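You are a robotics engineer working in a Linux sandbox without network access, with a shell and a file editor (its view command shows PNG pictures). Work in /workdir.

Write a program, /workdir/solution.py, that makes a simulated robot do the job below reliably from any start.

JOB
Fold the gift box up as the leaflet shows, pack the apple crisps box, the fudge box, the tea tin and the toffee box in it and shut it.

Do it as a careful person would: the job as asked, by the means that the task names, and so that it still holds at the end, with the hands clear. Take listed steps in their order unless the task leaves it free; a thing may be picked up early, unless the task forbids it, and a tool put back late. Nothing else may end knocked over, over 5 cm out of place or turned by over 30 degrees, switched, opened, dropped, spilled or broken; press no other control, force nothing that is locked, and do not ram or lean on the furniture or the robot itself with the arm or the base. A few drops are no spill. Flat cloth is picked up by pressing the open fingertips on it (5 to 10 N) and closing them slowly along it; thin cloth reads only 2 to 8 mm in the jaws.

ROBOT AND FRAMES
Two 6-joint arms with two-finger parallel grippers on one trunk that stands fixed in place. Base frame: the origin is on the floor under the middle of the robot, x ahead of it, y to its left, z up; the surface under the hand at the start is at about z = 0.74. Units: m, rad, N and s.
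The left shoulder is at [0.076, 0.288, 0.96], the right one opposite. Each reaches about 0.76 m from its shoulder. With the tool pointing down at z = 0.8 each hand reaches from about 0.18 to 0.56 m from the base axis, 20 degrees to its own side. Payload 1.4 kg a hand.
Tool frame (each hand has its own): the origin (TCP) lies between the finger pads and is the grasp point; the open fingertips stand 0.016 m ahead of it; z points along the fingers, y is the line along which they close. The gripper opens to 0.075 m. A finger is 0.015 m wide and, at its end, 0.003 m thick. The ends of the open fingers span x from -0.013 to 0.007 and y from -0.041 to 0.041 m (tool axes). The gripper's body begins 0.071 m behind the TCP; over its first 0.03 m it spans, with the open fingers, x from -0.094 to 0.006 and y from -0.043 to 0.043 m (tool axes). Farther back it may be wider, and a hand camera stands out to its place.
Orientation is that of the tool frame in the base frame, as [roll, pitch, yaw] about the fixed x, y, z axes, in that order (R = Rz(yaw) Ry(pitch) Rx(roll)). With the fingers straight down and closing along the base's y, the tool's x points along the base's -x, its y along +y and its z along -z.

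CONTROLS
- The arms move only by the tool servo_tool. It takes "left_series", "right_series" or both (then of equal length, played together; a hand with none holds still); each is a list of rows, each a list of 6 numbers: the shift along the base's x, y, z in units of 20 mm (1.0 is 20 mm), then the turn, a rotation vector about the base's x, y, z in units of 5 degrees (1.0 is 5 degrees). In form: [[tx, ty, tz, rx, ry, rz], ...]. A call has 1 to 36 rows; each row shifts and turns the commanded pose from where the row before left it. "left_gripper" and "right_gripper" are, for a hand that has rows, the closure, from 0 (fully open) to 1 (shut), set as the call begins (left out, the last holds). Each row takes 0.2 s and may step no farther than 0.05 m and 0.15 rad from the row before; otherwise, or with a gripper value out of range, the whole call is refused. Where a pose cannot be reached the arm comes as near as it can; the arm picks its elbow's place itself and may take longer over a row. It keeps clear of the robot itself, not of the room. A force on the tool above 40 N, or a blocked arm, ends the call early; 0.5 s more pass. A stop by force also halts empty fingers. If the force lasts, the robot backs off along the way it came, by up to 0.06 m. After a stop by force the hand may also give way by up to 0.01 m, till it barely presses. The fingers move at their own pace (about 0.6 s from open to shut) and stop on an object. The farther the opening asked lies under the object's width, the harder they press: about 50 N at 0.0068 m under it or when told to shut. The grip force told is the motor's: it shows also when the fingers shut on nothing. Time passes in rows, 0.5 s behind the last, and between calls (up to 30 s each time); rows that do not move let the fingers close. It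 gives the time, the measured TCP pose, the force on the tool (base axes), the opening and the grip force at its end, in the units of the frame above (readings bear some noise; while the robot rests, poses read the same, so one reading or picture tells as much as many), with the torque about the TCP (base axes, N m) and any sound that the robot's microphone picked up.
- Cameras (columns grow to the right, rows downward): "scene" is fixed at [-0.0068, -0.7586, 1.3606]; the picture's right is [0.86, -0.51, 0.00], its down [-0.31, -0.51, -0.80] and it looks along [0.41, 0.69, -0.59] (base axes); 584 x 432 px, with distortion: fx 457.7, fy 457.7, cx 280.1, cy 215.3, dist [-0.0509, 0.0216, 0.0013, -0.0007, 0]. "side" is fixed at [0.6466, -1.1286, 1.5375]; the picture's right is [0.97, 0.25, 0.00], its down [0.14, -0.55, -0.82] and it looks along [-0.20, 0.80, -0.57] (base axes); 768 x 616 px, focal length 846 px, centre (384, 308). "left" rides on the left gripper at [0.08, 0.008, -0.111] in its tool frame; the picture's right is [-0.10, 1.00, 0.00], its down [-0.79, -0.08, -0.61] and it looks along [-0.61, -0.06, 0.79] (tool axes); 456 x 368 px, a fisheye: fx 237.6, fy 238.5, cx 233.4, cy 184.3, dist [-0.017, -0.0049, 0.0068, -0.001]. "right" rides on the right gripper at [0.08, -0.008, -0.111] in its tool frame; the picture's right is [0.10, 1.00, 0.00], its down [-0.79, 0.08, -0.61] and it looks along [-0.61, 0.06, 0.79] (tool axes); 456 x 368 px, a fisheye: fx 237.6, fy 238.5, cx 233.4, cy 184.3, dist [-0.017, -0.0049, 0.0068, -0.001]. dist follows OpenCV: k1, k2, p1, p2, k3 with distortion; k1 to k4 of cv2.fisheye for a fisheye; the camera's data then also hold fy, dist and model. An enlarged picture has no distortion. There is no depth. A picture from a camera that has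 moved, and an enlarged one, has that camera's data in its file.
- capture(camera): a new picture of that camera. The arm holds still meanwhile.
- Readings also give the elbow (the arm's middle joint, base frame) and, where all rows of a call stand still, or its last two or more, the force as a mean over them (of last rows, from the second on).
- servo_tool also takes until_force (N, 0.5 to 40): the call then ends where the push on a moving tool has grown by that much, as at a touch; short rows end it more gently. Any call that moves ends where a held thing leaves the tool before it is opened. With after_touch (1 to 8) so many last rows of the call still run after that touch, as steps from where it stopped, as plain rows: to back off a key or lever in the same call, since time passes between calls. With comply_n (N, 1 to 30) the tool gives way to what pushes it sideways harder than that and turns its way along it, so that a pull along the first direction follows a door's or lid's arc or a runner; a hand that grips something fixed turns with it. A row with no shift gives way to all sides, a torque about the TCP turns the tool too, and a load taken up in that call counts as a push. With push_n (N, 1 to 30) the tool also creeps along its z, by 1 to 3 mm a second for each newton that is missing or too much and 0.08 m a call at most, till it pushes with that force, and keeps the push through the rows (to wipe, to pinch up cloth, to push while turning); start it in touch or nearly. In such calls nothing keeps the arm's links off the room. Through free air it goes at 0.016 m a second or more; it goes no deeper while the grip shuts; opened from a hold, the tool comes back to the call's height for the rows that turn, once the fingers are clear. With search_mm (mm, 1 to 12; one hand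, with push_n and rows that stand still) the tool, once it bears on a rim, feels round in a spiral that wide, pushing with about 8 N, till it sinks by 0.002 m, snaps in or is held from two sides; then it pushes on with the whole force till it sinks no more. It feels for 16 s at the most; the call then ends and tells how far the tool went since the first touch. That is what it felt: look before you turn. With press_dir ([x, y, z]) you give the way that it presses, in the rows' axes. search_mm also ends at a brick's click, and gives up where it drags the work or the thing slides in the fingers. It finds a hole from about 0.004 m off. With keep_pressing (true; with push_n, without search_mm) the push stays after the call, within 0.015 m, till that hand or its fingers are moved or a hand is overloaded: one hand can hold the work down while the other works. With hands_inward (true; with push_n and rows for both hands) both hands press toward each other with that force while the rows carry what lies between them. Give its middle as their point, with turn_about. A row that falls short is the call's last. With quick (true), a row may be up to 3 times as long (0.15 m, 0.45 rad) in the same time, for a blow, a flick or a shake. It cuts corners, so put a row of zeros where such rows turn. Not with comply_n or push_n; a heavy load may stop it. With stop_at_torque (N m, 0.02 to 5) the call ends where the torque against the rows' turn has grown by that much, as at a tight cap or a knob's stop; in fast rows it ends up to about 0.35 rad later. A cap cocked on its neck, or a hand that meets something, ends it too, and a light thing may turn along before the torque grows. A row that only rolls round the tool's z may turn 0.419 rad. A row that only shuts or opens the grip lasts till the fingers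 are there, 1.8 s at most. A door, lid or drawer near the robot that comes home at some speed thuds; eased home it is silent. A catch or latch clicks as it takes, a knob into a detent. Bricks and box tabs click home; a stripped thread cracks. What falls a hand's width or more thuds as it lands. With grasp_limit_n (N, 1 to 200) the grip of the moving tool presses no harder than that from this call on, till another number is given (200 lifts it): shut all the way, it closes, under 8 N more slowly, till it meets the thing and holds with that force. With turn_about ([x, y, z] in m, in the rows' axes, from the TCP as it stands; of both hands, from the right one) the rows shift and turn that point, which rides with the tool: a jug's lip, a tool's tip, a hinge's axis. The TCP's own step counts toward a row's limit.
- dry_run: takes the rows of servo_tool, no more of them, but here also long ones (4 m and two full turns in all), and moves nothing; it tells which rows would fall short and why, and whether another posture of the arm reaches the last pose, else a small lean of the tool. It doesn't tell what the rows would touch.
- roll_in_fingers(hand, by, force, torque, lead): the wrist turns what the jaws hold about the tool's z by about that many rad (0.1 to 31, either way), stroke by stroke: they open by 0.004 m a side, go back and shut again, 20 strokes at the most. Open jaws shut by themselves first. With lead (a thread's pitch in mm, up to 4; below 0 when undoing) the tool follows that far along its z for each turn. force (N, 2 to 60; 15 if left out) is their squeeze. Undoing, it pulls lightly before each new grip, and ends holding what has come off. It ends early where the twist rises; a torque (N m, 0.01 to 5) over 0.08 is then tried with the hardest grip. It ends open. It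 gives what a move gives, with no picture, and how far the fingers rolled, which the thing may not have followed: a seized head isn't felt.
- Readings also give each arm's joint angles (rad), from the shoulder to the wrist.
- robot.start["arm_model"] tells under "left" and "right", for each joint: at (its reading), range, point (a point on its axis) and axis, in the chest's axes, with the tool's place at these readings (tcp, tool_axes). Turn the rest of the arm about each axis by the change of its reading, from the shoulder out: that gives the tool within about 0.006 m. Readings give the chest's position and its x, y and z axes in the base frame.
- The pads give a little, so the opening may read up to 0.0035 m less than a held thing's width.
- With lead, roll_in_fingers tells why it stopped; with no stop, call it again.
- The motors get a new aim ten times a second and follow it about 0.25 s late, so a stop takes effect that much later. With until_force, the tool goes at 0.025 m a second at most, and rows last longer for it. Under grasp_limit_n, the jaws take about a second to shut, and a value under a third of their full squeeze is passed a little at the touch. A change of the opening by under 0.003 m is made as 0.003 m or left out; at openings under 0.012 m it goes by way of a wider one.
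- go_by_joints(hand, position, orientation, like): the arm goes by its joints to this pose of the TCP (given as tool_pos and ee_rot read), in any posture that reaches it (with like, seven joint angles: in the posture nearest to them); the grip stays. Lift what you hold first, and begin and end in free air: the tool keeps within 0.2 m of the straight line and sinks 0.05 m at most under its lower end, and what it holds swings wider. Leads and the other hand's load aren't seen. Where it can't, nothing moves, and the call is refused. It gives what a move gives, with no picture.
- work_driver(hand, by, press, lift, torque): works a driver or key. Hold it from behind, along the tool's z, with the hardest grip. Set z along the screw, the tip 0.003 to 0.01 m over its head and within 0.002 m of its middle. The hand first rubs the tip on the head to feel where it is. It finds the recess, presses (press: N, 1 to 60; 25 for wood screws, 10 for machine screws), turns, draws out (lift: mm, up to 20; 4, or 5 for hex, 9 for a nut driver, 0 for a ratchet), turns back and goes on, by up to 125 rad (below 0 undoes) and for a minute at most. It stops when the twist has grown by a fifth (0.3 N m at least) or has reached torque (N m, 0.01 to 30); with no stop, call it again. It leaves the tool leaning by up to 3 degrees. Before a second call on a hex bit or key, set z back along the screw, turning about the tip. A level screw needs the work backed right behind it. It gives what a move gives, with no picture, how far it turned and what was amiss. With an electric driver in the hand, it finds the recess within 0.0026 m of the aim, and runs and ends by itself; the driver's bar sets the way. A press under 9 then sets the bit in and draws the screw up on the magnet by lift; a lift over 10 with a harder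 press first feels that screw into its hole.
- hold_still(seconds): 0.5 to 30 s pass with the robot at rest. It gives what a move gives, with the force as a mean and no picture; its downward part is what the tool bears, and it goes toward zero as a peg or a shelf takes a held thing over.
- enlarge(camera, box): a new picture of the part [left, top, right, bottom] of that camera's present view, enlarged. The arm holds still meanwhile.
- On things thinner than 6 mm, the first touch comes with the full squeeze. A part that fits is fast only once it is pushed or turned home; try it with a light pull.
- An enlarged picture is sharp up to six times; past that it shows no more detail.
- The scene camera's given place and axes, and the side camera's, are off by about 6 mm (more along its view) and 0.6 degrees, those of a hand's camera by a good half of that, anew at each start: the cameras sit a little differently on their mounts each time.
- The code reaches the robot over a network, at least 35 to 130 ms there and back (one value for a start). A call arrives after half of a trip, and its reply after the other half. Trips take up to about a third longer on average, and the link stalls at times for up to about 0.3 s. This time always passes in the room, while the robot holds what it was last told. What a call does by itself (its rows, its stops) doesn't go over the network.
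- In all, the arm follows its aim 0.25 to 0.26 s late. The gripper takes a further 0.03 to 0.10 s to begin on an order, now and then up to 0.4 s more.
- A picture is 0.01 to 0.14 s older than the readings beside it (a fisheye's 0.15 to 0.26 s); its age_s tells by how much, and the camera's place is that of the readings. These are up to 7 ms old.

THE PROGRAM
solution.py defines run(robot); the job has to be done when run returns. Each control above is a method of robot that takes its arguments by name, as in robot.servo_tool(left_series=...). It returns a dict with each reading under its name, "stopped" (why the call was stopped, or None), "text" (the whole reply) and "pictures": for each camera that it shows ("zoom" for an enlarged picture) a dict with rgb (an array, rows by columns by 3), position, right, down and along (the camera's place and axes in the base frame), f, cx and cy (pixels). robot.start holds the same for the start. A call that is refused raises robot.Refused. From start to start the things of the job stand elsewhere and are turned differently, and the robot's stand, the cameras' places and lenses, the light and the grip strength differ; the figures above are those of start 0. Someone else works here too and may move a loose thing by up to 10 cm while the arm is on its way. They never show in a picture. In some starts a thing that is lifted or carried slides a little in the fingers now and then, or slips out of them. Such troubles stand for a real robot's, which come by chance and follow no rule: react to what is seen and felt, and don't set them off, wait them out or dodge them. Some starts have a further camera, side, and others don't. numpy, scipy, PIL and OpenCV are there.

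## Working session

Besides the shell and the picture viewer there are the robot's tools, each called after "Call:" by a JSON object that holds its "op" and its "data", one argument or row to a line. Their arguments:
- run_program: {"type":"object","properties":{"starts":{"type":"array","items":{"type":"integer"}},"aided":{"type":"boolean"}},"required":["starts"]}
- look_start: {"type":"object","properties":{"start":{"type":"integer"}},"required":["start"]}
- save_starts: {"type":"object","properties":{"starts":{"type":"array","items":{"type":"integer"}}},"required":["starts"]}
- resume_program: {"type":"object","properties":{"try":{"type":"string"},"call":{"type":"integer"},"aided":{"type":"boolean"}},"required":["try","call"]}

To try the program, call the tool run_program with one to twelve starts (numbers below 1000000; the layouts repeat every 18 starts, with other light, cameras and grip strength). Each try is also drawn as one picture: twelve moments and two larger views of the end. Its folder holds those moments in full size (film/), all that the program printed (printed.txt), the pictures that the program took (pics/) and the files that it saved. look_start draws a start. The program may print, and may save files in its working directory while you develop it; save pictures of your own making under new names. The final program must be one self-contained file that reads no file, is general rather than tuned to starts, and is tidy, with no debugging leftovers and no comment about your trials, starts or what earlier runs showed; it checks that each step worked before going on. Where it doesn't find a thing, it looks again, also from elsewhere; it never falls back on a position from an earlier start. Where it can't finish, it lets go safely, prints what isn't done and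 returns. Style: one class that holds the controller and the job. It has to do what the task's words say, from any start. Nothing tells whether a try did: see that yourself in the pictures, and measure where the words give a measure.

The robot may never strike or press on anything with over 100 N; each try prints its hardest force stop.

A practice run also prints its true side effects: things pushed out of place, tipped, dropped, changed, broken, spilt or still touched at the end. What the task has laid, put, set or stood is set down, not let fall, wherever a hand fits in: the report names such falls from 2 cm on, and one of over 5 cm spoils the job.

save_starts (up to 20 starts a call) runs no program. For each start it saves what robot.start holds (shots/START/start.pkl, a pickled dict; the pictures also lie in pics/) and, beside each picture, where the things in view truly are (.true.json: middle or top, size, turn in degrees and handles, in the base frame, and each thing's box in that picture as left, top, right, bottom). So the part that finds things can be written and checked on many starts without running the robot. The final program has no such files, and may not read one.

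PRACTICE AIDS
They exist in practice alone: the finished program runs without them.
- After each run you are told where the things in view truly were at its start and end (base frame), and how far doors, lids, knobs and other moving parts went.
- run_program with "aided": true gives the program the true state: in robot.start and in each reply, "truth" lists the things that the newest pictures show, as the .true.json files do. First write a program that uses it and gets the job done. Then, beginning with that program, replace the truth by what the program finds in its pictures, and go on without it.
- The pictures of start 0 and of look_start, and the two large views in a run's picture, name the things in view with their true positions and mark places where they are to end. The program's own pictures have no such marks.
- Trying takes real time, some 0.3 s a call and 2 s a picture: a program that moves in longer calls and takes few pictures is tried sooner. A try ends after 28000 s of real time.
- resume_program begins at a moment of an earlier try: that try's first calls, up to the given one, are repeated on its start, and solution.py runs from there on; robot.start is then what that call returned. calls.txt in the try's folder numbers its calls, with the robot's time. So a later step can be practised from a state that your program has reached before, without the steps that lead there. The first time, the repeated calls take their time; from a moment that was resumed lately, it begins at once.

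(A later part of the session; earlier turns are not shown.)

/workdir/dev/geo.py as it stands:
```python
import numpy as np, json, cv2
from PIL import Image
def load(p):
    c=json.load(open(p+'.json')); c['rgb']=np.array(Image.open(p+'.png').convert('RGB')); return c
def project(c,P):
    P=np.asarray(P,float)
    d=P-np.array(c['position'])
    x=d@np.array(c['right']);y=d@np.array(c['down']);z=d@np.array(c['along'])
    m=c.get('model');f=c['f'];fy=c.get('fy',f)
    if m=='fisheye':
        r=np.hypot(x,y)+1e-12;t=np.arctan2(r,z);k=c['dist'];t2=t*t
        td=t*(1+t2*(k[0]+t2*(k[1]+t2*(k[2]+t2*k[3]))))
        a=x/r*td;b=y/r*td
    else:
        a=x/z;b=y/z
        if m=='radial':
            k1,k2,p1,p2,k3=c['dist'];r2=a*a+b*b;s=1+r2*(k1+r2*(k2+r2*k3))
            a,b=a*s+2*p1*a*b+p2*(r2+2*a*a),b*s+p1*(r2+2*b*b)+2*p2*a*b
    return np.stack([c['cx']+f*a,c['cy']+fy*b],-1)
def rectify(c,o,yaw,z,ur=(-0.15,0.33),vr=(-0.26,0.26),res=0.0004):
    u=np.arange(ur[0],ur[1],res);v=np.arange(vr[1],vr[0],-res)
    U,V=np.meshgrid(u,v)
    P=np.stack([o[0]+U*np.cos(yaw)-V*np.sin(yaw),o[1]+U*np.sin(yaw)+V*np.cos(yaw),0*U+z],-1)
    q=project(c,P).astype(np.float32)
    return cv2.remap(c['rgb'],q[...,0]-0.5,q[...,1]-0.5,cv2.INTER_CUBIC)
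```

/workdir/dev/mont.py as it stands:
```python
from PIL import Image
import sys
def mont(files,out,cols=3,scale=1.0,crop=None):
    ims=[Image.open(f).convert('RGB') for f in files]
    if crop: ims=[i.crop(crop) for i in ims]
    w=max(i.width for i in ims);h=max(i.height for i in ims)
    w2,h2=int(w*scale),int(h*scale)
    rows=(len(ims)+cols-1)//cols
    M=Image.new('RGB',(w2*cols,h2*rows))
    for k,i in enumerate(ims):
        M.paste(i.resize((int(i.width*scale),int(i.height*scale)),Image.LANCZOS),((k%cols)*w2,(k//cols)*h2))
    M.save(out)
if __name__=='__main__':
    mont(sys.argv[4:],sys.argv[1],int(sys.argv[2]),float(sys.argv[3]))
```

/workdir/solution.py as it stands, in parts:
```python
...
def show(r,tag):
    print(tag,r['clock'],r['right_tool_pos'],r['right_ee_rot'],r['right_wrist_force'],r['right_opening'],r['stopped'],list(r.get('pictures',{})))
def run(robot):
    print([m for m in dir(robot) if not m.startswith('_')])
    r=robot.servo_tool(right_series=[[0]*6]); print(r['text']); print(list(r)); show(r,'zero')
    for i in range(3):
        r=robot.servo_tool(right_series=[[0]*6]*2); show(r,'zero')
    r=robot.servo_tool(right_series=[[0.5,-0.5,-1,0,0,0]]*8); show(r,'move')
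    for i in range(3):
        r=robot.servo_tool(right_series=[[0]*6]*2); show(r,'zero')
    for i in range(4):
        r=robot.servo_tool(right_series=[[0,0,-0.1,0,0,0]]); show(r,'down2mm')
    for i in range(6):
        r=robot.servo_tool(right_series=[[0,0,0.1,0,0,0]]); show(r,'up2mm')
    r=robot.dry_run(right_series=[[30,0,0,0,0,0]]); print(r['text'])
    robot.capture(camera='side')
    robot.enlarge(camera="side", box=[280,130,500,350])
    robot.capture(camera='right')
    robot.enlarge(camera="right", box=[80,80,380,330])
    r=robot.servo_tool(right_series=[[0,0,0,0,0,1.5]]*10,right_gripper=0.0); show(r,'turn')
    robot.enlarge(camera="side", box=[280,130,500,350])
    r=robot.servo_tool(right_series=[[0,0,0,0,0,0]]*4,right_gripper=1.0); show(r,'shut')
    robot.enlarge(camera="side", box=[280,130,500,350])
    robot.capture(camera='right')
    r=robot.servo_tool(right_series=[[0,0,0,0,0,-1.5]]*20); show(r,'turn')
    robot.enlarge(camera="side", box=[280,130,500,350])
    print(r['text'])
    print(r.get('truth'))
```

View /workdir/pics/m.png

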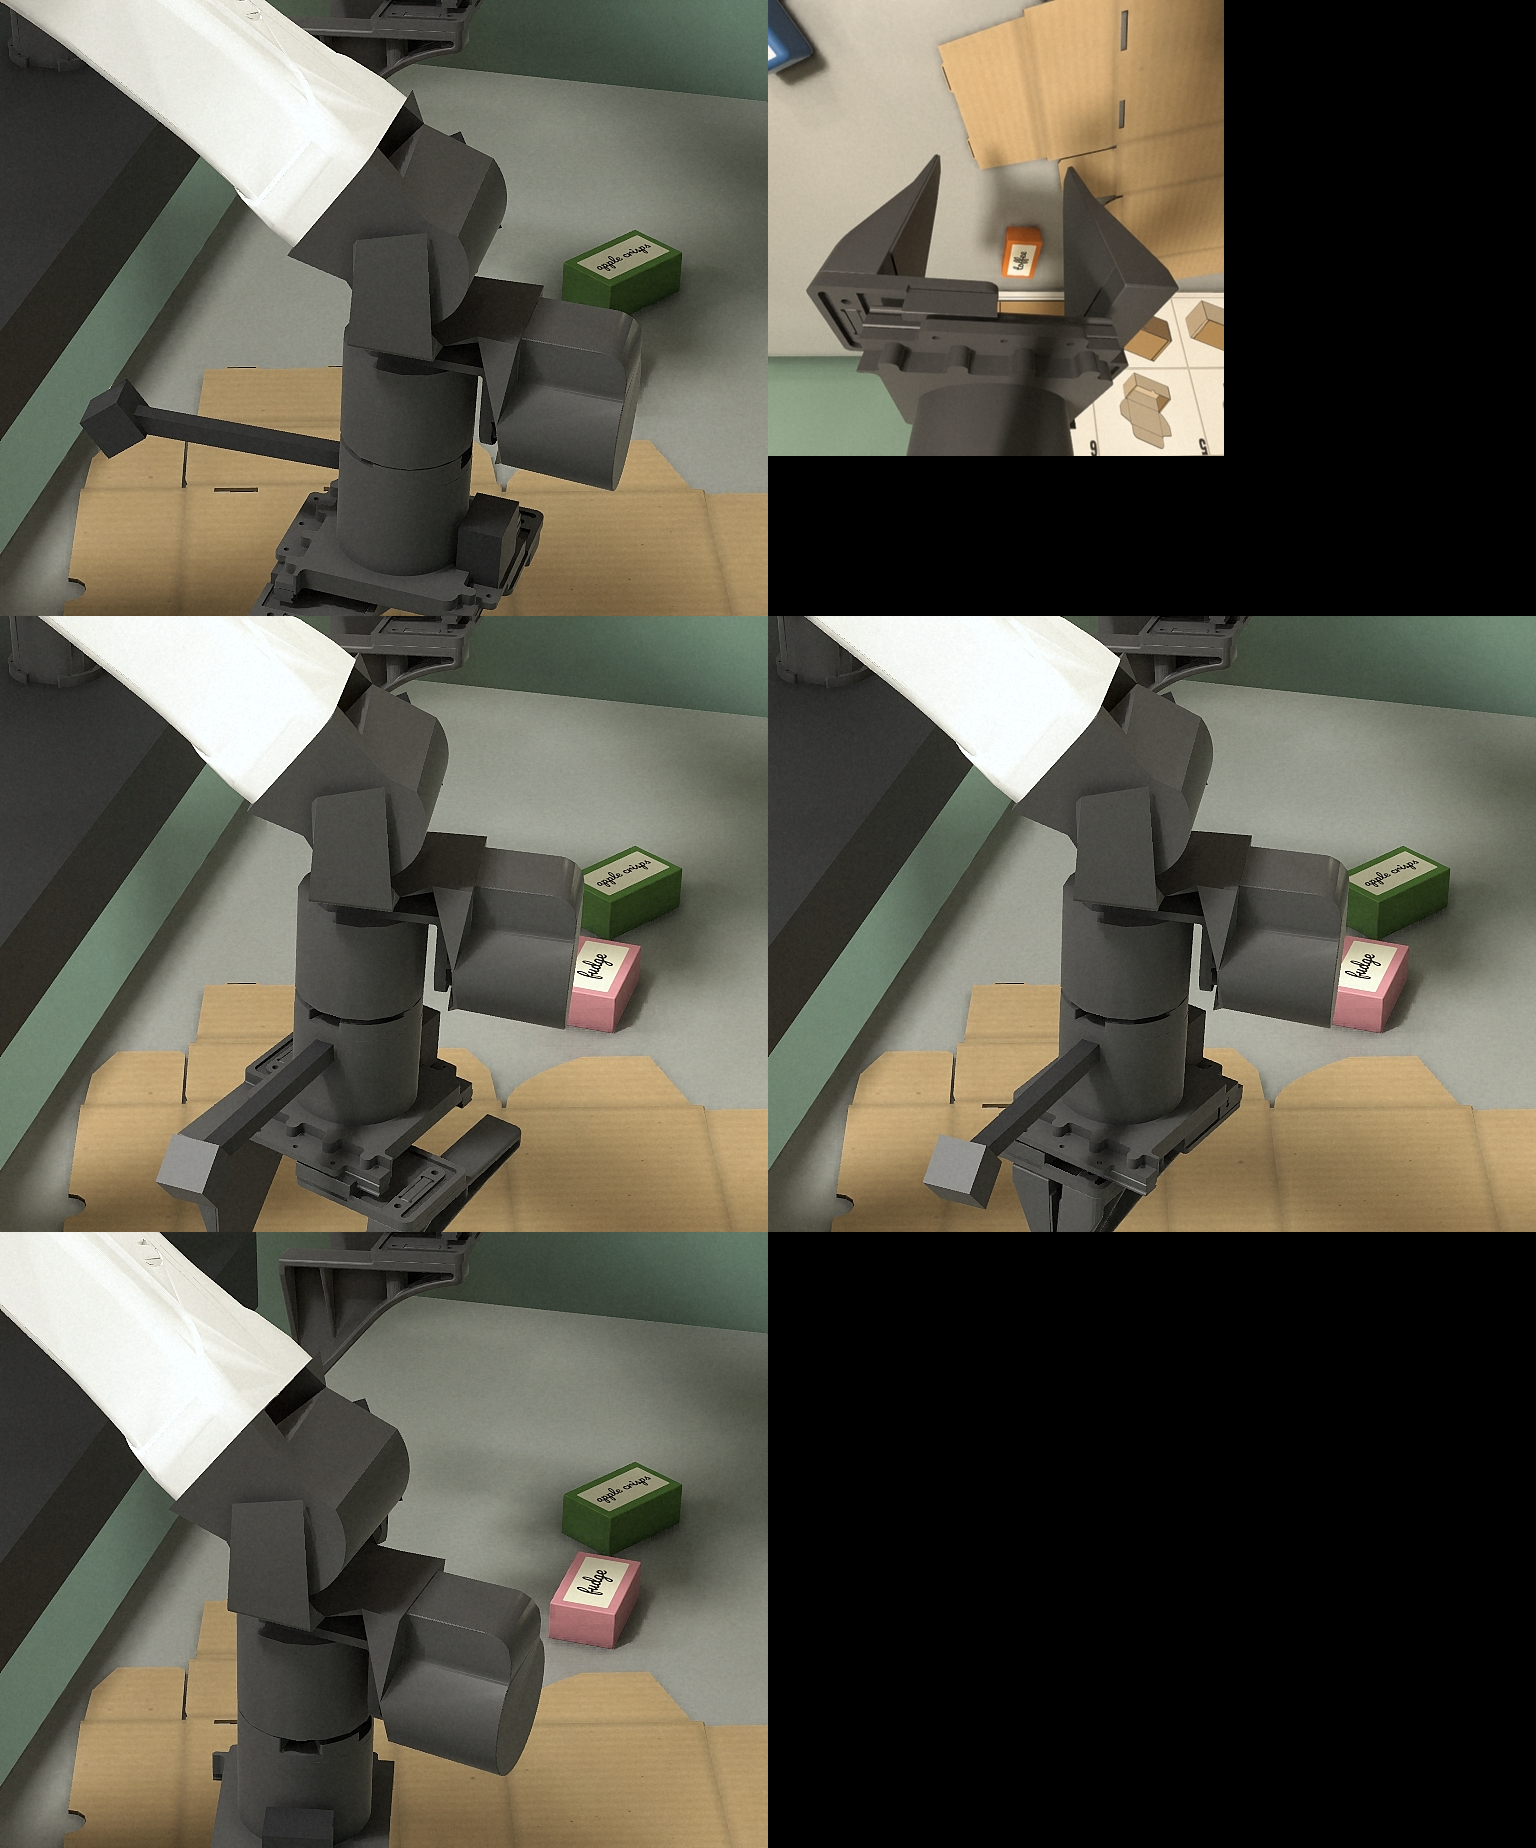

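```bash
cd /workdir
cat > dev/mk.sh <<'E'
#!/bin/bash
cd /workdir; cat dev/lib.py dev/$1.py > solution.py; python3 -m py_compile solution.py
E
chmod +x dev/mk.sh
cat > dev/lib.py <<'E'
import numpy as np, cv2, pickle
from scipy.spatial.transform import Rotation as Rot
np.set_printoptions(precision=4,suppress=True,linewidth=200)
UP=np.array([0,0,1.0]); rad=np.radians; deg=np.degrees
def unit(v):
    v=np.asarray(v,float); return v/np.linalg.norm(v)
def rot(axis,a): return Rot.from_rotvec(unit(axis)*a).as_matrix()
def rvec(R): return Rot.from_matrix(R).as_rotvec()
def orient(z,x):
    z=unit(z); x=unit(np.asarray(x,float)-z*np.dot(x,z)); return np.stack([x,np.cross(z,x),z],1)
def down(yaw): return orient(-UP,[-np.cos(yaw),-np.sin(yaw),0])
def wrap(a): return (a+np.pi)%(2*np.pi)-np.pi
LO=np.array([-2.58,-1.535,0.035,-1.535,-1.535,-2.059]); HI=np.array([2.58,2.059,3.054,1.535,1.535,2.059])
class Arm:
    """closed-form model in own angles: heading, shoulder (from vertical), elbow bend, wrist pitch, wrist yaw, roll"""
    L1,L2,L3=0.264,0.2523,0.074
    W=np.array([-0.0444,0,-0.166])
    def __init__(s,name):
        s.name=name; s.sg=1 if name=='left' else -1
        s.base=np.array([0.06,0.3*s.sg,0.96])
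    def frames(s,q):
        Rh=rot(UP,q[0]); Y=[0,1,0]
        p2=s.base+Rh[:,0]*0.02
        p3=p2+Rh@rot(Y,q[1])@UP*s.L1
        p4=p3+Rh@rot(Y,q[1]+q[2])@UP*s.L2
        R4=Rh@rot(Y,q[1]+q[2]+q[3]); w=p4+R4[:,2]*s.L3
        R5=R4@rot([1,0,0],q[4]); R=R5@rot(UP,q[5])
        return [s.base,p2,p3,p4,w,w],[UP,Rh[:,1],Rh[:,1],Rh[:,1],R4[:,0],R5[:,2]],w-R@s.W,R
    def fk(s,q): return s.frames(q)[2:]
    def ik(s,p,R):
        w=p+R@s.W-s.base; h=np.arctan2(w[1],w[0]); Q=rot(UP,-h)@R; z=Q[:,2]
        q5=-np.arcsin(np.clip(z[1],-1,1)); t=np.arctan2(z[0],z[2])%(2*np.pi)
        M=(rot([0,1,0],t)@rot([1,0,0],q5)).T@Q; q6=np.arctan2(M[1,0],M[0,0])
        a=np.hypot(w[0],w[1])-0.02-s.L3*np.sin(t); b=w[2]-s.L3*np.cos(t); d=np.hypot(a,b)
        c=(d*d-s.L1**2-s.L2**2)/(2*s.L1*s.L2); q3=np.arccos(np.clip(c,-1,1))
        q2=np.arctan2(a,b)-np.arctan2(s.L2*np.sin(q3),s.L1+s.L2*np.cos(q3))
        q=np.array([h,q2,q3,wrap(t-q2-q3),q5,q6])
        m=min(np.min(q-LO),np.min(HI-q),(s.L1+s.L2-d)*10)
        return q,m
class Base:
    def __init__(s,robot):
        s.robot=robot; s.r=robot.start; s.arm={h:Arm(h) for h in('left','right')}
        s.cmd={h:s.meas(h) for h in s.arm}; s.T={}; s.log=[]
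    def meas(s,h): return np.array(s.r[h+'_tool_pos'],float),Rot.from_euler('xyz',s.r[h+'_ee_rot']).as_matrix()
    def force(s,h): return np.array(s.r.get(h+'_mean force',s.r[h+'_wrist_force']))
    def play(s,paths,grip={},**kw):
        n=max(len(v) for v in paths.values())
        paths={h:list(v)+[v[-1]]*(n-len(v)) for h,v in paths.items()}
        for i in range(0,n,36):
            a=dict(kw)
            for h,v in paths.items():
                p,R=s.cmd[h]; rows=[]
                for p1,R1 in v[i:i+36]:
                    rows.append([float(x) for x in np.r_[(p1-p)/0.02,deg(rvec(R1@R.T))/5]]); p,R=p1,R1
                a[h+'_series']=rows; s.cmd[h]=(p,R)
                if h in grip and i==0: a[h+'_gripper']=float(grip[h])
            s.r=s.robot.servo_tool(**a)
            if s.r['stopped']:
                print('STOP',s.r['clock'],s.r['stopped'])
                for h in paths: s.cmd[h]=s.meas(h)
                return False
        return True
    def line(s,a,b,step=0.02,turn=0.12):
        rv=rvec(b[1]@a[1].T); n=int(max(1,np.ceil(np.linalg.norm(b[0]-a[0])/step),np.ceil(np.linalg.norm(rv)/turn)))
        return [(a[0]+(b[0]-a[0])*k/n,Rot.from_rotvec(rv*k/n).as_matrix()@a[1]) for k in range(1,n+1)]
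    def sweep(s,h,a,b,step=0.035):
        A=s.arm[h]; q0,_=A.ik(*a); q1,m=A.ik(*b)
        if m<0: print('UNREACH',h,b[0],q1,m)
        n=int(max(1,np.ceil(np.linalg.norm(b[0]-a[0])/step)))
        while True:
            out=[(a[0]+(b[0]-a[0])*k/n,A.fk(q0+(q1-q0)*k/n)[1]) for k in range(1,n)]+[b]
            if max(np.linalg.norm(rvec(y[1]@x[1].T)) for x,y in zip([a]+out,out))<0.14: return out
            n+=1
    def go(s,h,p,R=None,step=0.02,grip=None,**kw):
        R=s.cmd[h][1] if R is None else R
        return s.play({h:s.line(s.cmd[h],(np.array(p,float),R),step)},{} if grip is None else {h:grip},**kw)
    def travel(s,h,p,R,grip=None):
        return s.play({h:s.sweep(h,s.cmd[h],(np.array(p,float),R))},{} if grip is None else {h:grip})
    def via(s,h,pts,step=0.01,grip=None,**kw):
        path=[]; a=s.cmd[h]
        for p in pts:
            b=p if isinstance(p,tuple) else (np.array(p,float),a[1])
            path+=s.line(a,b,step); a=b
        return s.play({h:path},{} if grip is None else {h:grip},**kw)
    def grip(s,h,g,n=4,**kw): return s.play({h:[s.cmd[h]]*n},{h:g},**kw)
    def note(s,r):
        s.r=r
        for t in r.get('truth') or []: s.T[t['name'].replace('gift box ','')]=dict(t,clock=r['clock'])
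    def snap(s,cam):
        s.note(s.robot.capture(camera=cam)); return s.r['pictures'][cam]
    def zoom(s,cam,P,size):
        c=s.robot.start['pictures'][cam] if cam in s.robot.start.get('pictures',{}) else s.snap(cam)
        d=np.array(P)-c['position']; z=d@c['along']; H,W=c['rgb'].shape[:2]
        x=c['cx']+c['f']*(d@c['right'])/z; y=c['cy']+c['f']*(d@c['down'])/z; w=c['f']*size/z/2; hh=w*H/W
        s.note(s.robot.enlarge(camera=cam,box=[int(max(0,x-w)),int(max(0,y-hh)),int(min(W,x+w)),int(min(H,y+hh))])); return s.r['pictures']['zoom']
    def park(s,h):
        return np.array([0.22,0.45*s.arm[h].sg,0.98]),down(0.6*s.arm[h].sg)
E
cat > dev/e1.py <<'E'
def run(robot):
    s=Base(robot); s.note(robot.start)
    s.play({h:s.sweep(h,s.cmd[h],s.park(h)) for h in s.arm})
    c=robot.start['pictures']['side']
    P=np.array([0.36,-0.33,0.88]); v=unit(P-c['position']); z=orient(v,-UP)[:,0]
    for name,R in (('y',orient(z,np.cross(v,z)*-1)),('x',orient(z,-v))):
        if s.arm['right'].ik(P,R)[1]<0: R=R@rot(UP,np.pi)
        print(name,s.arm['right'].ik(P,R))
        s.travel('right',P,R,grip=0); s.grip('right',0)
        s.zoom('side',P+R@[-0.03,0,-0.04],0.2)
        s.grip('right',1)
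        s.zoom('side',P+R@[-0.03,0,-0.04],0.2)
    s.travel('right',*s.park('right'),grip=0)
    o=np.array(s.T['gift box']['centre']); rng=np.random.default_rng(0); data=[]
    for h in ('right','left'):
        A=s.arm[h]; k=0
        while k<22:
            R=rot([*rng.normal(size=2),0],rng.uniform(0,0.9))@down(rng.uniform(-2.2,2.2))
            p=o+[rng.uniform(-0.15,0.2),rng.uniform(-0.2,0.2),rng.uniform(0.09,0.18)]
            q,m=A.ik(p,R); cam=p+R@[0.08,0,-0.111]; al=R@[-0.61,0,0.79]; look=R@unit([-0.35,0,0.93])
            if m<0.15 or look[2]>-0.6 or cam[2]<0.87 or (p+R@A.W)[0]>0.52: continue
            hit=cam+look*(0.743-cam[2])/look[2]
            if np.linalg.norm(hit-o-[0.05,0,0])>0.09: continue
            s.travel(h,p,R); s.play({h:[s.cmd[h]]*2}); pic=s.snap(h); k+=1
            data.append(dict(h=h,cmd=s.cmd[h],r={a:b for a,b in s.r.items() if a not in('pictures','text')},pic=pic))
        s.travel(h,*s.park(h))
    pickle.dump(data,open('cal.pkl','wb'))
E
python3 - <<'E'
import sys,pickle; sys.path.insert(0,'/workdir/dev')
from lib import *
for i in (0,3,5):
  st=pickle.load(open(f'/workdir/shots/{i}/start.pkl','rb'))
  for h in('left','right'):
    A=Arm(h);p=np.array(st[h+'_tool_pos']);R=Rot.from_euler('xyz',st[h+'_ee_rot']).as_matrix()
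    q,m=A.ik(p,R);print(q,m,st[h+'_joint angles'],np.abs(A.fk(q)[0]-p).max(),np.abs(A.fk(q)[1]-R).max())
E
dev/mk.sh e1
```

```text
[-0.6271  0.4166  1.1764  1.5506  0.0007 -0.6235] -0.015550187803695659 [0.627, 0.415, 0.0, 1.419, 1.309, 1.569, 0.623] 1.1102230246251565e-16 2.3592239273284576e-16
[ 0.2393  0.1823  1.2814  1.6768 -0.0045  0.2409] -0.14180448732930384 [0.239, 0.182, 0.0, 1.522, 1.438, 1.566, 0.241] 2.220446049250313e-16 3.3306690738754696e-16
[ 0.3127  0.1184  1.5854  1.4365 -0.0107  0.3134] 0.09854355860331654 [-0.312, 0.117, 0.0, 1.826, 1.197, 1.583, -0.312] 1.1102230246251565e-16 4.128641872824801e-16
[-0.8561  0.0513  1.5643  1.5215  0.0079 -0.8545] 0.013491230916315322 [-0.857, 0.051, 0.0, 1.805, 1.283, 1.58, -0.855] 1.1102230246251565e-16 5.551115123125783e-16
[-0.8202  0.4058  1.0616  1.6653 -0.0013 -0.8186] -0.1303383033242851 [0.82, 0.405, 0.0, 1.302, 1.426, 1.573, 0.82] 2.220446049250313e-16 3.217912047936977e-16
[ 0.1288  0.0393  1.6596  1.4452 -0.004   0.1304] 0.0897965860647767 [0.129, 0.038, 0.0, 1.899, 1.206, 1.567, 0.131] 1.1102230246251565e-16 4.440892098500626e-16
```

Call:
{"op": "run_program", "data": {
  "starts": [0],
  "aided": true
}}

```text
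start 0: the program crashed; ended at 7 s after 4 calls; force stops 0; side effects: none; picture: runs/004_start0/film.png
truly, at the start (base frame, m): gift box middle [0.342, -0.112, 0.741], turned -74.0 degrees; apple crisps box middle [0.467, 0.264, 0.755], turned 56.0 degrees; gift box inside top [0.346, -0.111, 0.743], turned -74.0 degrees; fudge box middle [0.469, 0.147, 0.753], turned 85.0 degrees; tea tin middle [0.338, -0.477, 0.756], turned -158.0 degrees; toffee box middle [0.572, -0.274, 0.752], turned 176.0 degrees; gift box left wall top middle [0.296, 0.052, 0.741], turned to 0.0 degrees (shut 90.0, open 0.0); gift box left inner wall middle [0.287, 0.085, 0.741], turned to 0.0 degrees (shut 90.0, open 0.0); gift box left outer wall middle [0.306, 0.018, 0.741], turned to 0.0 degrees (shut 90.0, open 0.0); gift box left back ear middle [0.396, 0.036, 0.741], turned to 0.0 degrees (shut 90.0, open 0.0); gift box left front ear middle [0.219, -0.014, 0.741], turned to -0.0 degrees (shut 90.0, open 0.0); gift box right front ear middle [0.287, -0.259, 0.741], turned to -0.0 degrees (shut 90.0, open 0.0); gift box right outer wall middle [0.378, -0.242, 0.741], turned to 0.0 degrees (shut 90.0, open 0.0); gift box left lid wing middle [0.489, 0.049, 0.741], turned to 0.0 degrees (shut 90.0, open 0.0); gift box right wall top middle [0.387, -0.275, 0.741], turned to 0.0 degrees (shut 90.0, open 0.0); gift box back wall middle [0.431, -0.087, 0.741], turned to -0.0 degrees (shut 90.0, open 0.0)
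truly, at the end (base frame, m): gift box middle [0.342, -0.112, 0.741], turned -74.0 degrees; apple crisps box middle [0.467, 0.264, 0.755], turned 56.0 degrees; gift box inside top [0.346, -0.111, 0.743], turned -74.0 degrees; fudge box middle [0.469, 0.147, 0.753], turned 85.0 degrees; tea tin middle [0.338, -0.477, 0.756], turned -158.0 degrees; toffee box middle [0.572, -0.274, 0.752], turned 176.0 degrees; gift box right inner wall middle [0.396, -0.308, 0.741], turned to 0.0 degrees (shut 90.0, open 0.0); gift box right wall top middle [0.387, -0.275, 0.741], turned to 0.0 degrees (shut 90.0, open 0.0); gift box right outer wall middle [0.378, -0.242, 0.741], turned to 0.0 degrees (shut 90.0, open 0.0); gift box right front ear middle [0.287, -0.259, 0.741], turned to -0.0 degrees (shut 90.0, open 0.0); gift box right back ear middle [0.464, -0.21, 0.741], turned to 0.0 degrees (shut 90.0, open 0.0); gift box front wall middle [0.252, -0.137, 0.741], turned to 0.0 degrees (shut 90.0, open 0.0); gift box right lid wing middle [0.551, -0.173, 0.741], turned to 0.0 degrees (shut 90.0, open 0.0); gift box back wall middle [0.431, -0.087, 0.741], turned to -0.0 degrees (shut 90.0, open 0.0); gift box lid middle [0.519, -0.062, 0.741], turned to -0.0 degrees (shut 90.0, open 0.0); gift box left front ear middle [0.219, -0.014, 0.741], turned to -0.0 degrees (shut 90.0, open 0.0)
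truly, parts that move: gift box left wall top turns from 90 (shut) to 0 (open) degrees: 0 at the start, 0 to 0 on the way, 0 at the end; gift box left inner wall turns from 90 (shut) to 0 (open) degrees: 0 at the start, 0 to 0 on the way, 0 at the end; gift box left outer wall turns from 90 (shut) to 0 (open) degrees: 0 at the start, 0 to 0 on the way, 0 at the end; gift box left back ear turns from 90 (shut) to 0 (open) degrees: 0 at the start, 0 to 0 on the way, 0 at the end; gift box left front ear turns from 90 (shut) to 0 (open) degrees: -0 at the start, -0 to -0 on the way, -0 at the end; gift box right front ear turns from 90 (shut) to 0 (open) degrees: -0 at the start, -0 to -0 on the way, -0 at the end; gift box right outer wall turns from 90 (shut) to 0 (open) degrees: 0 at the start, 0 to 0 on the way, 0 at the end; gift box left lid wing turns from 90 (shut) to 0 (open) degrees: 0 at the start, 0 to 0 on the way, 0 at the end
UNREACH left [0.22 0.45 0.98] [ 0.7274 -0.034   1.6201  1.5555 -0.      0.1274] -0.02054793483998396
UNREACH right [ 0.22 -0.45  0.98] [-0.7274 -0.034   1.6201  1.5555 -0.     -0.1274] -0.02054793483998396
y (array([ 0.2567,  0.2896,  1.8131,  0.971 ,  0.6563, -0.111 ]), np.float64(0.5640053872264905))
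Traceback (most recent call last):
  File "solution.py", line 107, in run
    s.zoom('side',P+R@[-0.03,0,-0.04],0.2)
    ~~~~~~^^^^^^^^^^^^^^^^^^^^^^^^^^^^^^^^
  File "solution.py", line 95, in zoom
    s.note(s.robot.enlarge(camera=cam,box=[int(max(0,x-w)),int(max(0,y-hh)),int(min(W,x+w)),int(min(H,y+hh))])); return s.r['pictures']['zoom']
    ~~~~~~^^^^^^^^^^^^^^^^^^^^^^^^^^^^^^^^^^^^^^^^^^^^^^^^^^^^^^^^^^^^^^^^^^^^^^^^^^^^^^^^^^^^^^^^^^^^^^^^^^^^^
  File "solution.py", line 88, in note
    for t in r.get('truth') or []: s.T[t['name'].replace('gift box ','')]=dict(t,clock=r['clock'])
                                                                                       ~^^^^^^^^^
KeyError: 'clock'
```

```bash
cd /workdir; d=$(ls -d runs/* | tail -1); ls $d; python3 dev/mont.py pics/m.png 2 1 $d/pics/*_zoom.png
```

```text
calls.txt
film
film.png
pics
printed.txt
solution.py
```

View /workdir/pics/m.png

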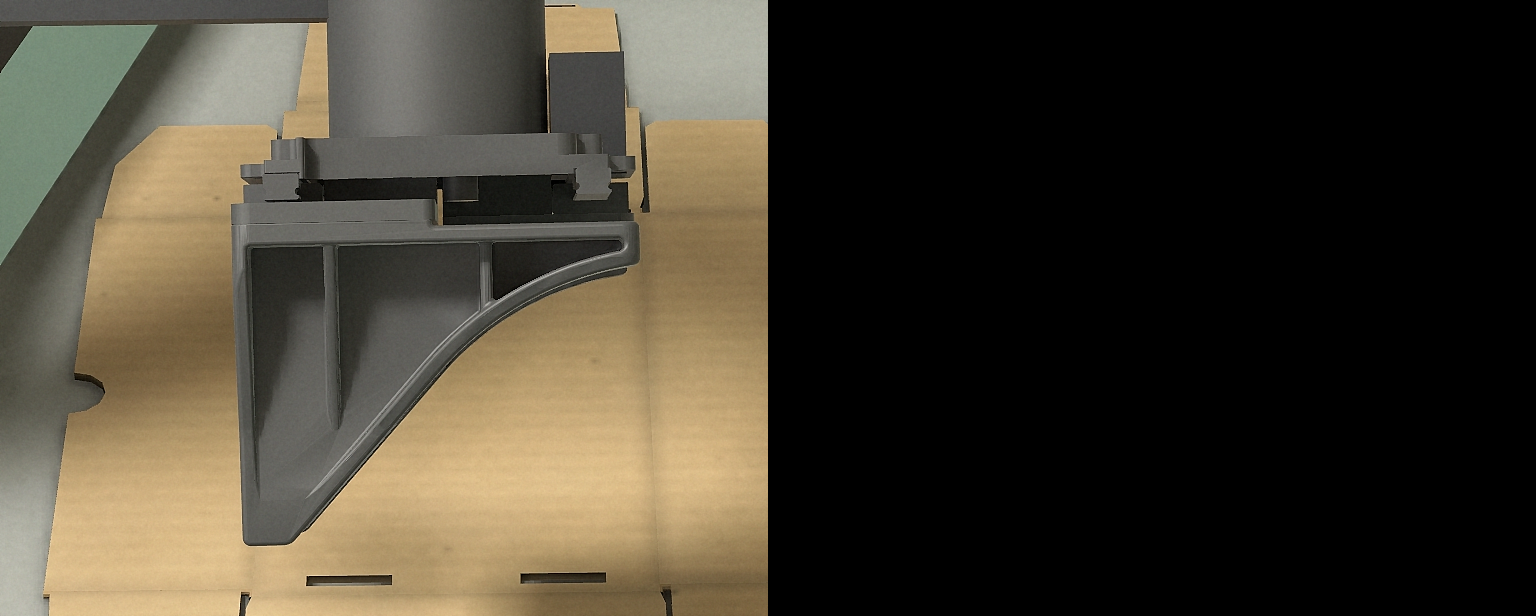

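```bash
cd /workdir; python3 - <<'E'
p='dev/lib.py';t=open(p).read()
t=t.replace("LO=np.array([-2.58,-1.535,0.035,-1.535,-1.535,-2.059]); HI=np.array([2.58,2.059,3.054,1.535,1.535,2.059])","LO=np.array([-2.58,-1.535,0.0,-1.294,-1.535,-2.059]); HI=np.array([2.58,2.059,2.81,1.776,1.535,2.059])")
t=t.replace("""        s.r=r
        for t in r.get('truth') or []: s.T[t['name'].replace('gift box ','')]=dict(t,clock=r['clock'])""","""        s.r={**s.r,**r}
        for t in r.get('truth') or []: s.T[t['name'].replace('gift box ','')]=dict(t,clock=s.r['clock'])""")
open(p,'w').write(t)
E
dev/mk.sh e1
```

```text
(no output)
```

Call:
{"op": "run_program", "data": {
  "starts": [0],
  "aided": true
}}

```text
start 0: the program ran to its end; ended at 189 s after 146 calls; force stops 0; side effects: none; picture: runs/005_start0/film.png
truly, at the start (base frame, m): gift box middle [0.342, -0.112, 0.741], turned -74.0 degrees; apple crisps box middle [0.467, 0.264, 0.755], turned 56.0 degrees; gift box inside top [0.346, -0.111, 0.743], turned -74.0 degrees; fudge box middle [0.469, 0.147, 0.753], turned 85.0 degrees; tea tin middle [0.338, -0.477, 0.756], turned -158.0 degrees; toffee box middle [0.572, -0.274, 0.752], turned 176.0 degrees; gift box left wall top middle [0.296, 0.052, 0.741], turned to 0.0 degrees (shut 90.0, open 0.0); gift box left inner wall middle [0.287, 0.085, 0.741], turned to 0.0 degrees (shut 90.0, open 0.0); gift box left outer wall middle [0.306, 0.018, 0.741], turned to 0.0 degrees (shut 90.0, open 0.0); gift box left back ear middle [0.396, 0.036, 0.741], turned to 0.0 degrees (shut 90.0, open 0.0); gift box left front ear middle [0.219, -0.014, 0.741], turned to -0.0 degrees (shut 90.0, open 0.0); gift box right front ear middle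 [0.287, -0.259, 0.741], turned to -0.0 degrees (shut 90.0, open 0.0); gift box right outer wall middle [0.378, -0.242, 0.741], turned to 0.0 degrees (shut 90.0, open 0.0); gift box left lid wing middle [0.489, 0.049, 0.741], turned to 0.0 degrees (shut 90.0, open 0.0); gift box right wall top middle [0.387, -0.275, 0.741], turned to 0.0 degrees (shut 90.0, open 0.0); gift box back wall middle [0.431, -0.087, 0.741], turned to -0.0 degrees (shut 90.0, open 0.0)
truly, at the end (base frame, m): gift box middle [0.342, -0.112, 0.741], turned -74.0 degrees; apple crisps box middle [0.467, 0.264, 0.755], turned 56.0 degrees; gift box inside top [0.346, -0.111, 0.743], turned -74.0 degrees; fudge box middle [0.469, 0.147, 0.753], turned 85.0 degrees; tea tin middle [0.338, -0.477, 0.756], turned -158.0 degrees; toffee box middle [0.572, -0.274, 0.752], turned 176.0 degrees; gift box right front ear middle [0.287, -0.259, 0.741], turned to -0.0 degrees (shut 90.0, open 0.0); gift box right inner wall middle [0.396, -0.308, 0.741], turned to 0.0 degrees (shut 90.0, open 0.0); gift box right wall top middle [0.387, -0.275, 0.741], turned to 0.0 degrees (shut 90.0, open 0.0); gift box right outer wall middle [0.378, -0.242, 0.741], turned to 0.0 degrees (shut 90.0, open 0.0); gift box front wall middle [0.252, -0.137, 0.741], turned to 0.0 degrees (shut 90.0, open 0.0); gift box right back ear middle [0.464, -0.21, 0.741], turned to 0.0 degrees (shut 90.0, open 0.0)
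truly, parts that move: gift box left wall top turns from 90 (shut) to 0 (open) degrees: 0 at the start, 0 to 0 on the way, 0 at the end; gift box left inner wall turns from 90 (shut) to 0 (open) degrees: 0 at the start, 0 to 0 on the way, 0 at the end; gift box left outer wall turns from 90 (shut) to 0 (open) degrees: 0 at the start, 0 to 0 on the way, 0 at the end; gift box left back ear turns from 90 (shut) to 0 (open) degrees: 0 at the start, 0 to 0 on the way, 0 at the end; gift box left front ear turns from 90 (shut) to 0 (open) degrees: -0 at the start, -0 to -0 on the way, -0 at the end; gift box right front ear turns from 90 (shut) to 0 (open) degrees: -0 at the start, -0 to -0 on the way, -0 at the end; gift box right outer wall turns from 90 (shut) to 0 (open) degrees: 0 at the start, 0 to 0 on the way, 0 at the end; gift box left lid wing turns from 90 (shut) to 0 (open) degrees: 0 at the start, 0 to 0 on the way, 0 at the end
y (array([ 0.2567,  0.2896,  1.8131,  0.971 ,  0.6563, -0.111 ]), np.float64(0.8050053872264906))
x (array([ 0.371 ,  0.2228,  2.0322,  0.9071,  0.659 , -1.5373]), np.float64(0.521670959951726))
```

```bash
cd /workdir; d=$(ls -d runs/* | tail -1); ls $d; python3 dev/mont.py pics/m.png 2 0.8 $d/pics/*_zoom.png
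```

```text
cal.pkl
calls.txt
film
film.png
pics
printed.txt
solution.py
```

View /workdir/pics/m.png

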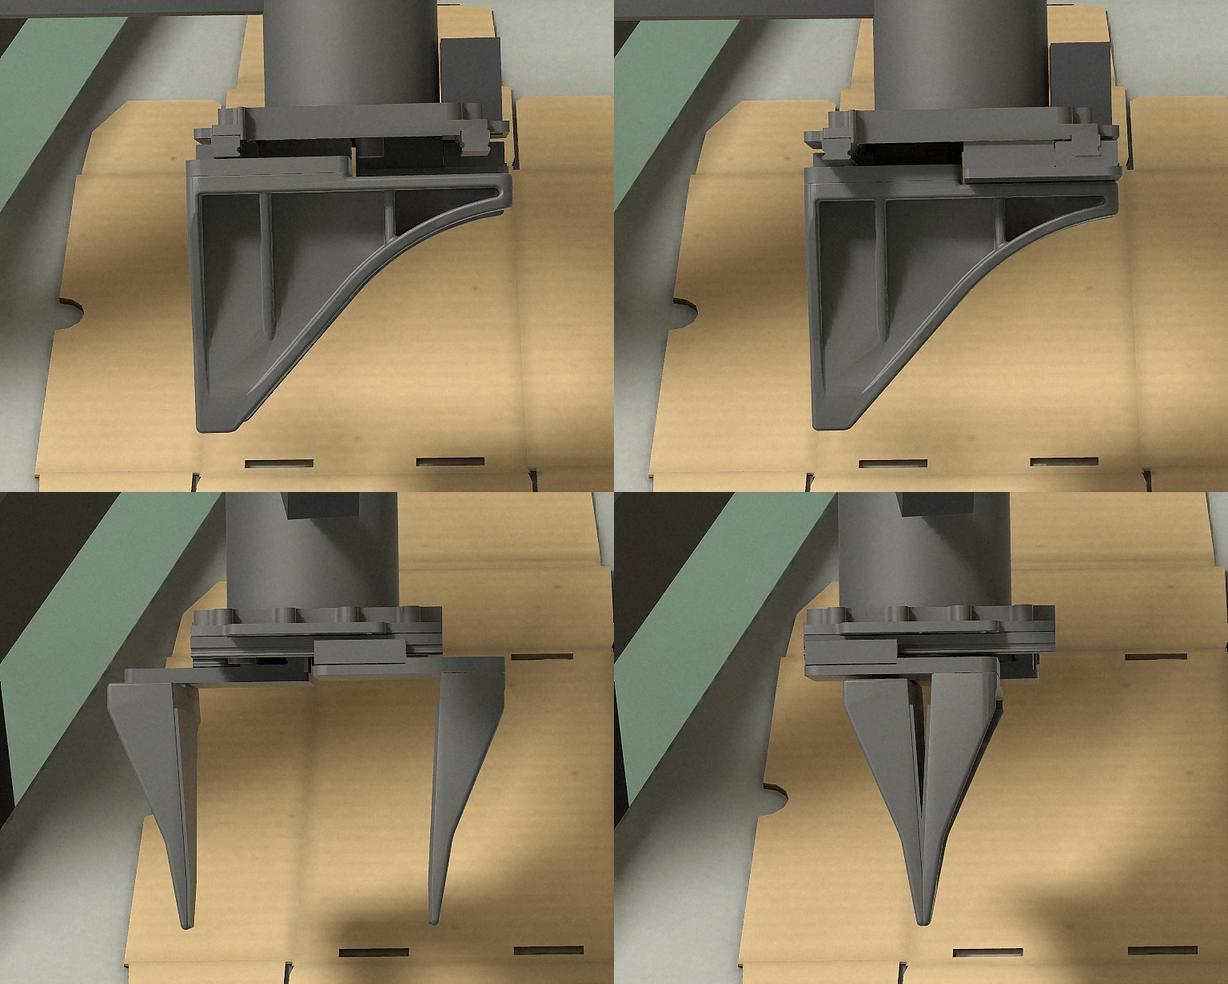

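```bash
cd /workdir
cat > dev/cal0.py <<'E'
import sys,pickle; sys.path.insert(0,'/workdir/dev')
from lib import *
from geo import project
from scipy.optimize import least_squares
from scipy.ndimage import map_coordinates
from PIL import Image
half=[(-123.5,10),(-123.5,100),(-121.5,100.5),(-120,133),(-105.5,156.5),(-68,156.5),(-65,153),(-62.5,156),(-62.5,166.3),(-58,166.5),(-55.7,233.5),(-44,233.5),(-42,237),(-22,237),(-20,233.5),(20,233.5),(22,237),(42,237),(44,233.5),(55.7,233.5),(58,166.5),(62.5,166.3),(62.5,156),(65,153),(68,156.5),(105.5,156.5),(120,133),(121.5,100.5),(124.7,100),(125,92.5),(127,92.5),(130,104),(138,118),(155,133),(178,146),(218,146),(235.5,92.5),(243,92.5),(244,87),(280,87),(294,81),(300,67),(300,0)]
OUT=np.array(half+[(u,-v) for u,v in half[::-1][1:]])/1000
def samples(poly,step=0.004):
    P=[];D=[]
    for a,b in zip(poly[:-1],poly[1:]):
        L=np.linalg.norm(b-a)
        if L<0.012: continue
        for t in np.arange(0.003,L-0.002,step): P.append(a+(b-a)*t/L);D.append((b-a)/L)
    return np.array(P),np.array(D)
SP,SD=samples(OUT)
def toworld(p,o,yaw,z): return np.c_[o[0]+p[:,0]*np.cos(yaw)-p[:,1]*np.sin(yaw),o[1]+p[:,0]*np.sin(yaw)+p[:,1]*np.cos(yaw),np.zeros(len(p))+z]
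def moved(c,x):
    R=Rot.from_rotvec(x[3:]).as_matrix(); d=dict(c)
    d['position']=c['position']+x[:3]
    for k in('right','down','along'): d[k]=R@c[k]
    return d
def brown(rgb):
    f=cv2.GaussianBlur(rgb.astype(np.float32),(0,0),0.7)+8
    return np.log(f[...,0]/f[...,2]),f.mean(2)
def fit(c,o,yaw):
    B,G=brown(c['rgb']); x=np.zeros(6)
    N=np.c_[-SD[:,1],SD[:,0]]
    for rng in (22,12,6,3,3):
        cc=moved(c,x)
        n3=toworld(N,(0,0),yaw,0); P=toworld(SP,o,yaw,0.743)
        P[:,2]=np.where(np.einsum('ij,ij->i',cc['position']-P,n3)>0,0.740,0.743)
        q=project(cc,P); t=project(cc,P+toworld(SD,(0,0),yaw,0)*0.001)-q; t/=np.linalg.norm(t,axis=1)[:,None]
        n=np.c_[-t[:,1],t[:,0]]; n*=np.sign(np.einsum('ij,ij->i',project(cc,P+n3*0.001)-q,n))[:,None]
        s=np.arange(-rng-2,rng+2.01,0.5); X=q[:,None]+n[:,None]*s[None,:,None]
        b=map_coordinates(B,[X[...,1]-.5,X[...,0]-.5],order=1,cval=np.nan); g=map_coordinates(G,[X[...,1]-.5,X[...,0]-.5],order=1,cval=np.nan)
        sc=(b[:,:-8]-b[:,8:])*0.3+(b[:,2:-6]-b[:,6:-2]); sc[~(g[:,8:]>75)]=0; sc=np.nan_to_num(sc)
        k=sc.argmax(1); ok=(sc.max(1)>0.2)&(k>0)&(k<sc.shape[1]-1)&(np.hypot(q[:,0]-c['cx'],q[:,1]-c['cy'])<235)
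        i=np.arange(len(k)); k=np.clip(k,1,sc.shape[1]-2); a0,a1,a2=sc[i,k-1],sc[i,k],sc[i,k+1]
        off=s[4:-4][k]+0.25*(a0-a2)/(a0-2*a1+a2-1e-9)
        tg=(q+n*off[:,None])[ok]; P=P[ok]; n=n[ok]
        f=lambda x:np.r_[np.einsum('ij,ij->i',project(moved(c,x),P)-tg,n),x[:3]/0.03,x[3:]/0.1]
        r=least_squares(f,x,loss='cauchy',f_scale=max(0.5,rng/6)); x=r.x
    e=r.fun[:-6]
    return x,np.median(np.abs(e)),len(e),(P,tg,n,e)
if __name__=='__main__':
    D=pickle.load(open(sys.argv[1],'rb')); o=(float(sys.argv[2]),float(sys.argv[3])); yaw=rad(float(sys.argv[4])); ims=[]
    for d in D:
        c=d['pic']; x,e,n,obs=fit(c,o,yaw); h=d['h']; p=np.array(d['r'][h+'_tool_pos'])
        R=Rot.from_rotvec(x[3:]).as_matrix(); dp=c['position']+x[:3]+R@(p-c['position'])-p
        d['x']=x; d['obs']=obs; d['e']=e; d['n']=n
        print(h[0],np.round(dp*1000,1),np.round(deg(x[3:]),1),round(e,2),n,'sag',np.round((p-d['cmd'][0])*1000,1))
        im=c['rgb'].copy()
        for cc,col in((c,(255,0,0)),(moved(c,x),(0,255,0))):
            for q in project(cc,toworld(SP,o,yaw,0.743)): cv2.circle(im,(int(q[0]),int(q[1])),0,col,-1)
        ims.append(im)
    pickle.dump(D,open(sys.argv[1].replace('cal.pkl','fit.pkl'),'wb'))
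    Image.fromarray(np.vstack([np.hstack(ims[i:i+3]) for i in(0,3,24)])).save('/workdir/pics/m.png')
E
python3 dev/cal0.py runs/005_start0/cal.pkl 0.342 -0.112 15.6
```

```text
r [ 1.  -9.5  0.8] [-0.7  0.4 -3.6] 0.21 237 sag [-0.8 -0.5  2.2]
r [ 1.5 -8.   0.5] [-0.5  2.4 -3.6] 0.19 236 sag [-1.4  1.  -0.5]
r [ 1.1 -4.4  0.3] [-0.4  2.3 -3.6] 0.15 241 sag [ 0.7  0.4 -1.4]
r [ 3.6 -0.1  3.7] [ 0.6  3.5 -3.1] 0.2 219 sag [0.2 0.2 3.5]
r [ 6.6 -0.8  3.8] [ 1.9  3.8 -2.7] 0.17 300 sag [-0.8 -0.9 -1.6]
r [-2.1 -8.4 -0.2] [-0.1  2.  -3.6] 0.17 265 sag [-0.2  2.   0.5]
r [ 0.7 -8.2  3.3] [-0.9  2.9 -3.1] 0.2 230 sag [0.2 2.6 1.9]
r [-2.3 -8.4 -0.9] [-0.4  2.1 -3.5] 0.19 195 sag [-0.   2.2 -1.1]
r [ 0.8 -5.  -3.2] [-0.3  2.  -3.3] 0.13 255 sag [0.2 0.1 0.5]
r [ 1.1 -2.1 -2.7] [ 0.1  2.3 -3.1] 0.17 262 sag [-2.2  0.2  0.2]
r [  0.5 -10.9   2. ] [-0.9  1.7 -3.7] 0.19 196 sag [0.  0.9 0.6]
r [ 0.5 -1.7  2.2] [ 0.6  4.  -2.5] 0.16 238 sag [ 0.   1.9 -0.7]
r [  0.9 -12.2  -3.4] [-0.3  1.5 -3.1] 0.2 286 sag [-0.3  0.8 -0.7]
r [ 2.  -2.1  1.5] [-0.2  3.  -3.3] 0.16 196 sag [-2.1  2.   0.9]
r [ 0.7 -7.5 -4.1] [ 0.   1.8 -3. ] 0.16 234 sag [0.4 0.5 0.2]
r [  2.3 -15.7  -0.1] [-0.9  1.9 -3.5] 0.19 187 sag [-1.4  0.9 -0.4]
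r [-0.3 -4.2  3.4] [-1.   2.1 -3.5] 0.18 238 sag [-0.9  3.1  1.6]
r [ 2.8 -5.5 -2.7] [-0.7  1.5 -3.5] 0.13 244 sag [-1.5  3.1 -0.6]
r [ 2.3 -2.2  2. ] [-0.8  1.7 -3.5] 0.12 224 sag [-0.6  2.8  3.7]
r [  3.3 -12.3   2.8] [-1.5  1.7 -3.6] 0.17 147 sag [-2.1  1.8 -1.6]
r [ 0.5 -9.2  1.7] [-1.3  1.7 -3.7] 0.22 249 sag [-1.9  2.2 -1.9]
r [1.2 1.1 4.9] [ 0.4  2.9 -3.2] 0.17 224 sag [-2.9  1.   2.7]
l [ -9.4 -11.4  -3.1] [-5.4 -1.9  0.4] 0.16 219 sag [-1.3  1.   3.3]
l [-11.9 -11.5   2.8] [-5.3 -1.8 -0.4] 0.17 246 sag [ 0.4 -1.2 -2.9]
l [-11.1 -13.8   8.6] [-5.2 -3.1 -0.7] 0.15 253 sag [-1.4  1.2 -2. ]
l [-11.9 -15.3   5. ] [-5.5 -2.2 -0.3] 0.15 255 sag [-0.5  1.3  0.8]
l [-11.7 -15.    4. ] [-5.4 -1.7 -0.4] 0.13 250 sag [-1.3  1.7 -0.3]
l [-11.9  -6.1  15.6] [-4.6 -4.  -0.9] 0.16 165 sag [-0.4 -0.2 -0.3]
l [-5.6 -8.  12.4] [-4.7 -4.4 -0.2] 0.21 137 sag [ 1.4 -0.8  2.8]
l [ -7.5 -20.    5.7] [-5.5 -2.   0.2] 0.23 254 sag [-3.2  0.8 -3.5]
l [-12.1 -11.7   5.4] [-5.4 -1.6 -0.7] 0.11 197 sag [ 1.2  0.6 -2.6]
l [ -9.8 -11.5   5.9] [-4.9 -2.5 -0.5] 0.14 178 sag [-1.5  2.5 -1.7]
l [-12.6 -17.6  13.3] [-5.1 -1.4 -0.9] 0.17 238 sag [-0.2  0.9 -5. ]
l [ -5.7 -12.4  10.3] [-5.2 -3.4  0.1] 0.16 191 sag [-0.5  2.  -1.8]
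l [ -7.2 -10.5   4.2] [-5.3 -2.3 -0.2] 0.11 167 sag [ 0.6 -0.4 -2.4]
l [-10.2 -15.6   7.2] [-5.4 -2.4 -0.4] 0.16 220 sag [-0.7  1.  -3.3]
l [-10.7 -14.2   0.5] [-5.3 -2.8  0.1] 0.15 232 sag [-0.2  0.4  1.6]
l [-5.4 -5.2  6.3] [-4.3 -4.3 -0.2] 0.15 281 sag [ 0.8  0.1 -1.4]
l [-18.6 -12.1  -4.2] [-5.   0.8 -0.3] 0.11 174 sag [-1.1 -2.1  0.2]
l [-14.5 -14.3   0.2] [-5.5 -1.1 -0.5] 0.14 233 sag [ 2.1  2.8 -0.2]
l [-11.3 -17.6  10.8] [-5.3 -2.2 -0.8] 0.14 192 sag [ 0.9 -1.6 -0.5]
l [ -5.3 -11.    7.6] [-5.  -3.8 -0.1] 0.18 176 sag [0.1 3.  0.7]
l [-10.3 -14.6   4.4] [-5.3 -2.8 -0.1] 0.16 257 sag [ 2.  -0.6 -1.6]
l [-7.2 -9.4 15.1] [-5.3 -3.3 -0.7] 0.15 134 sag [0.8 1.3 0.2]
```

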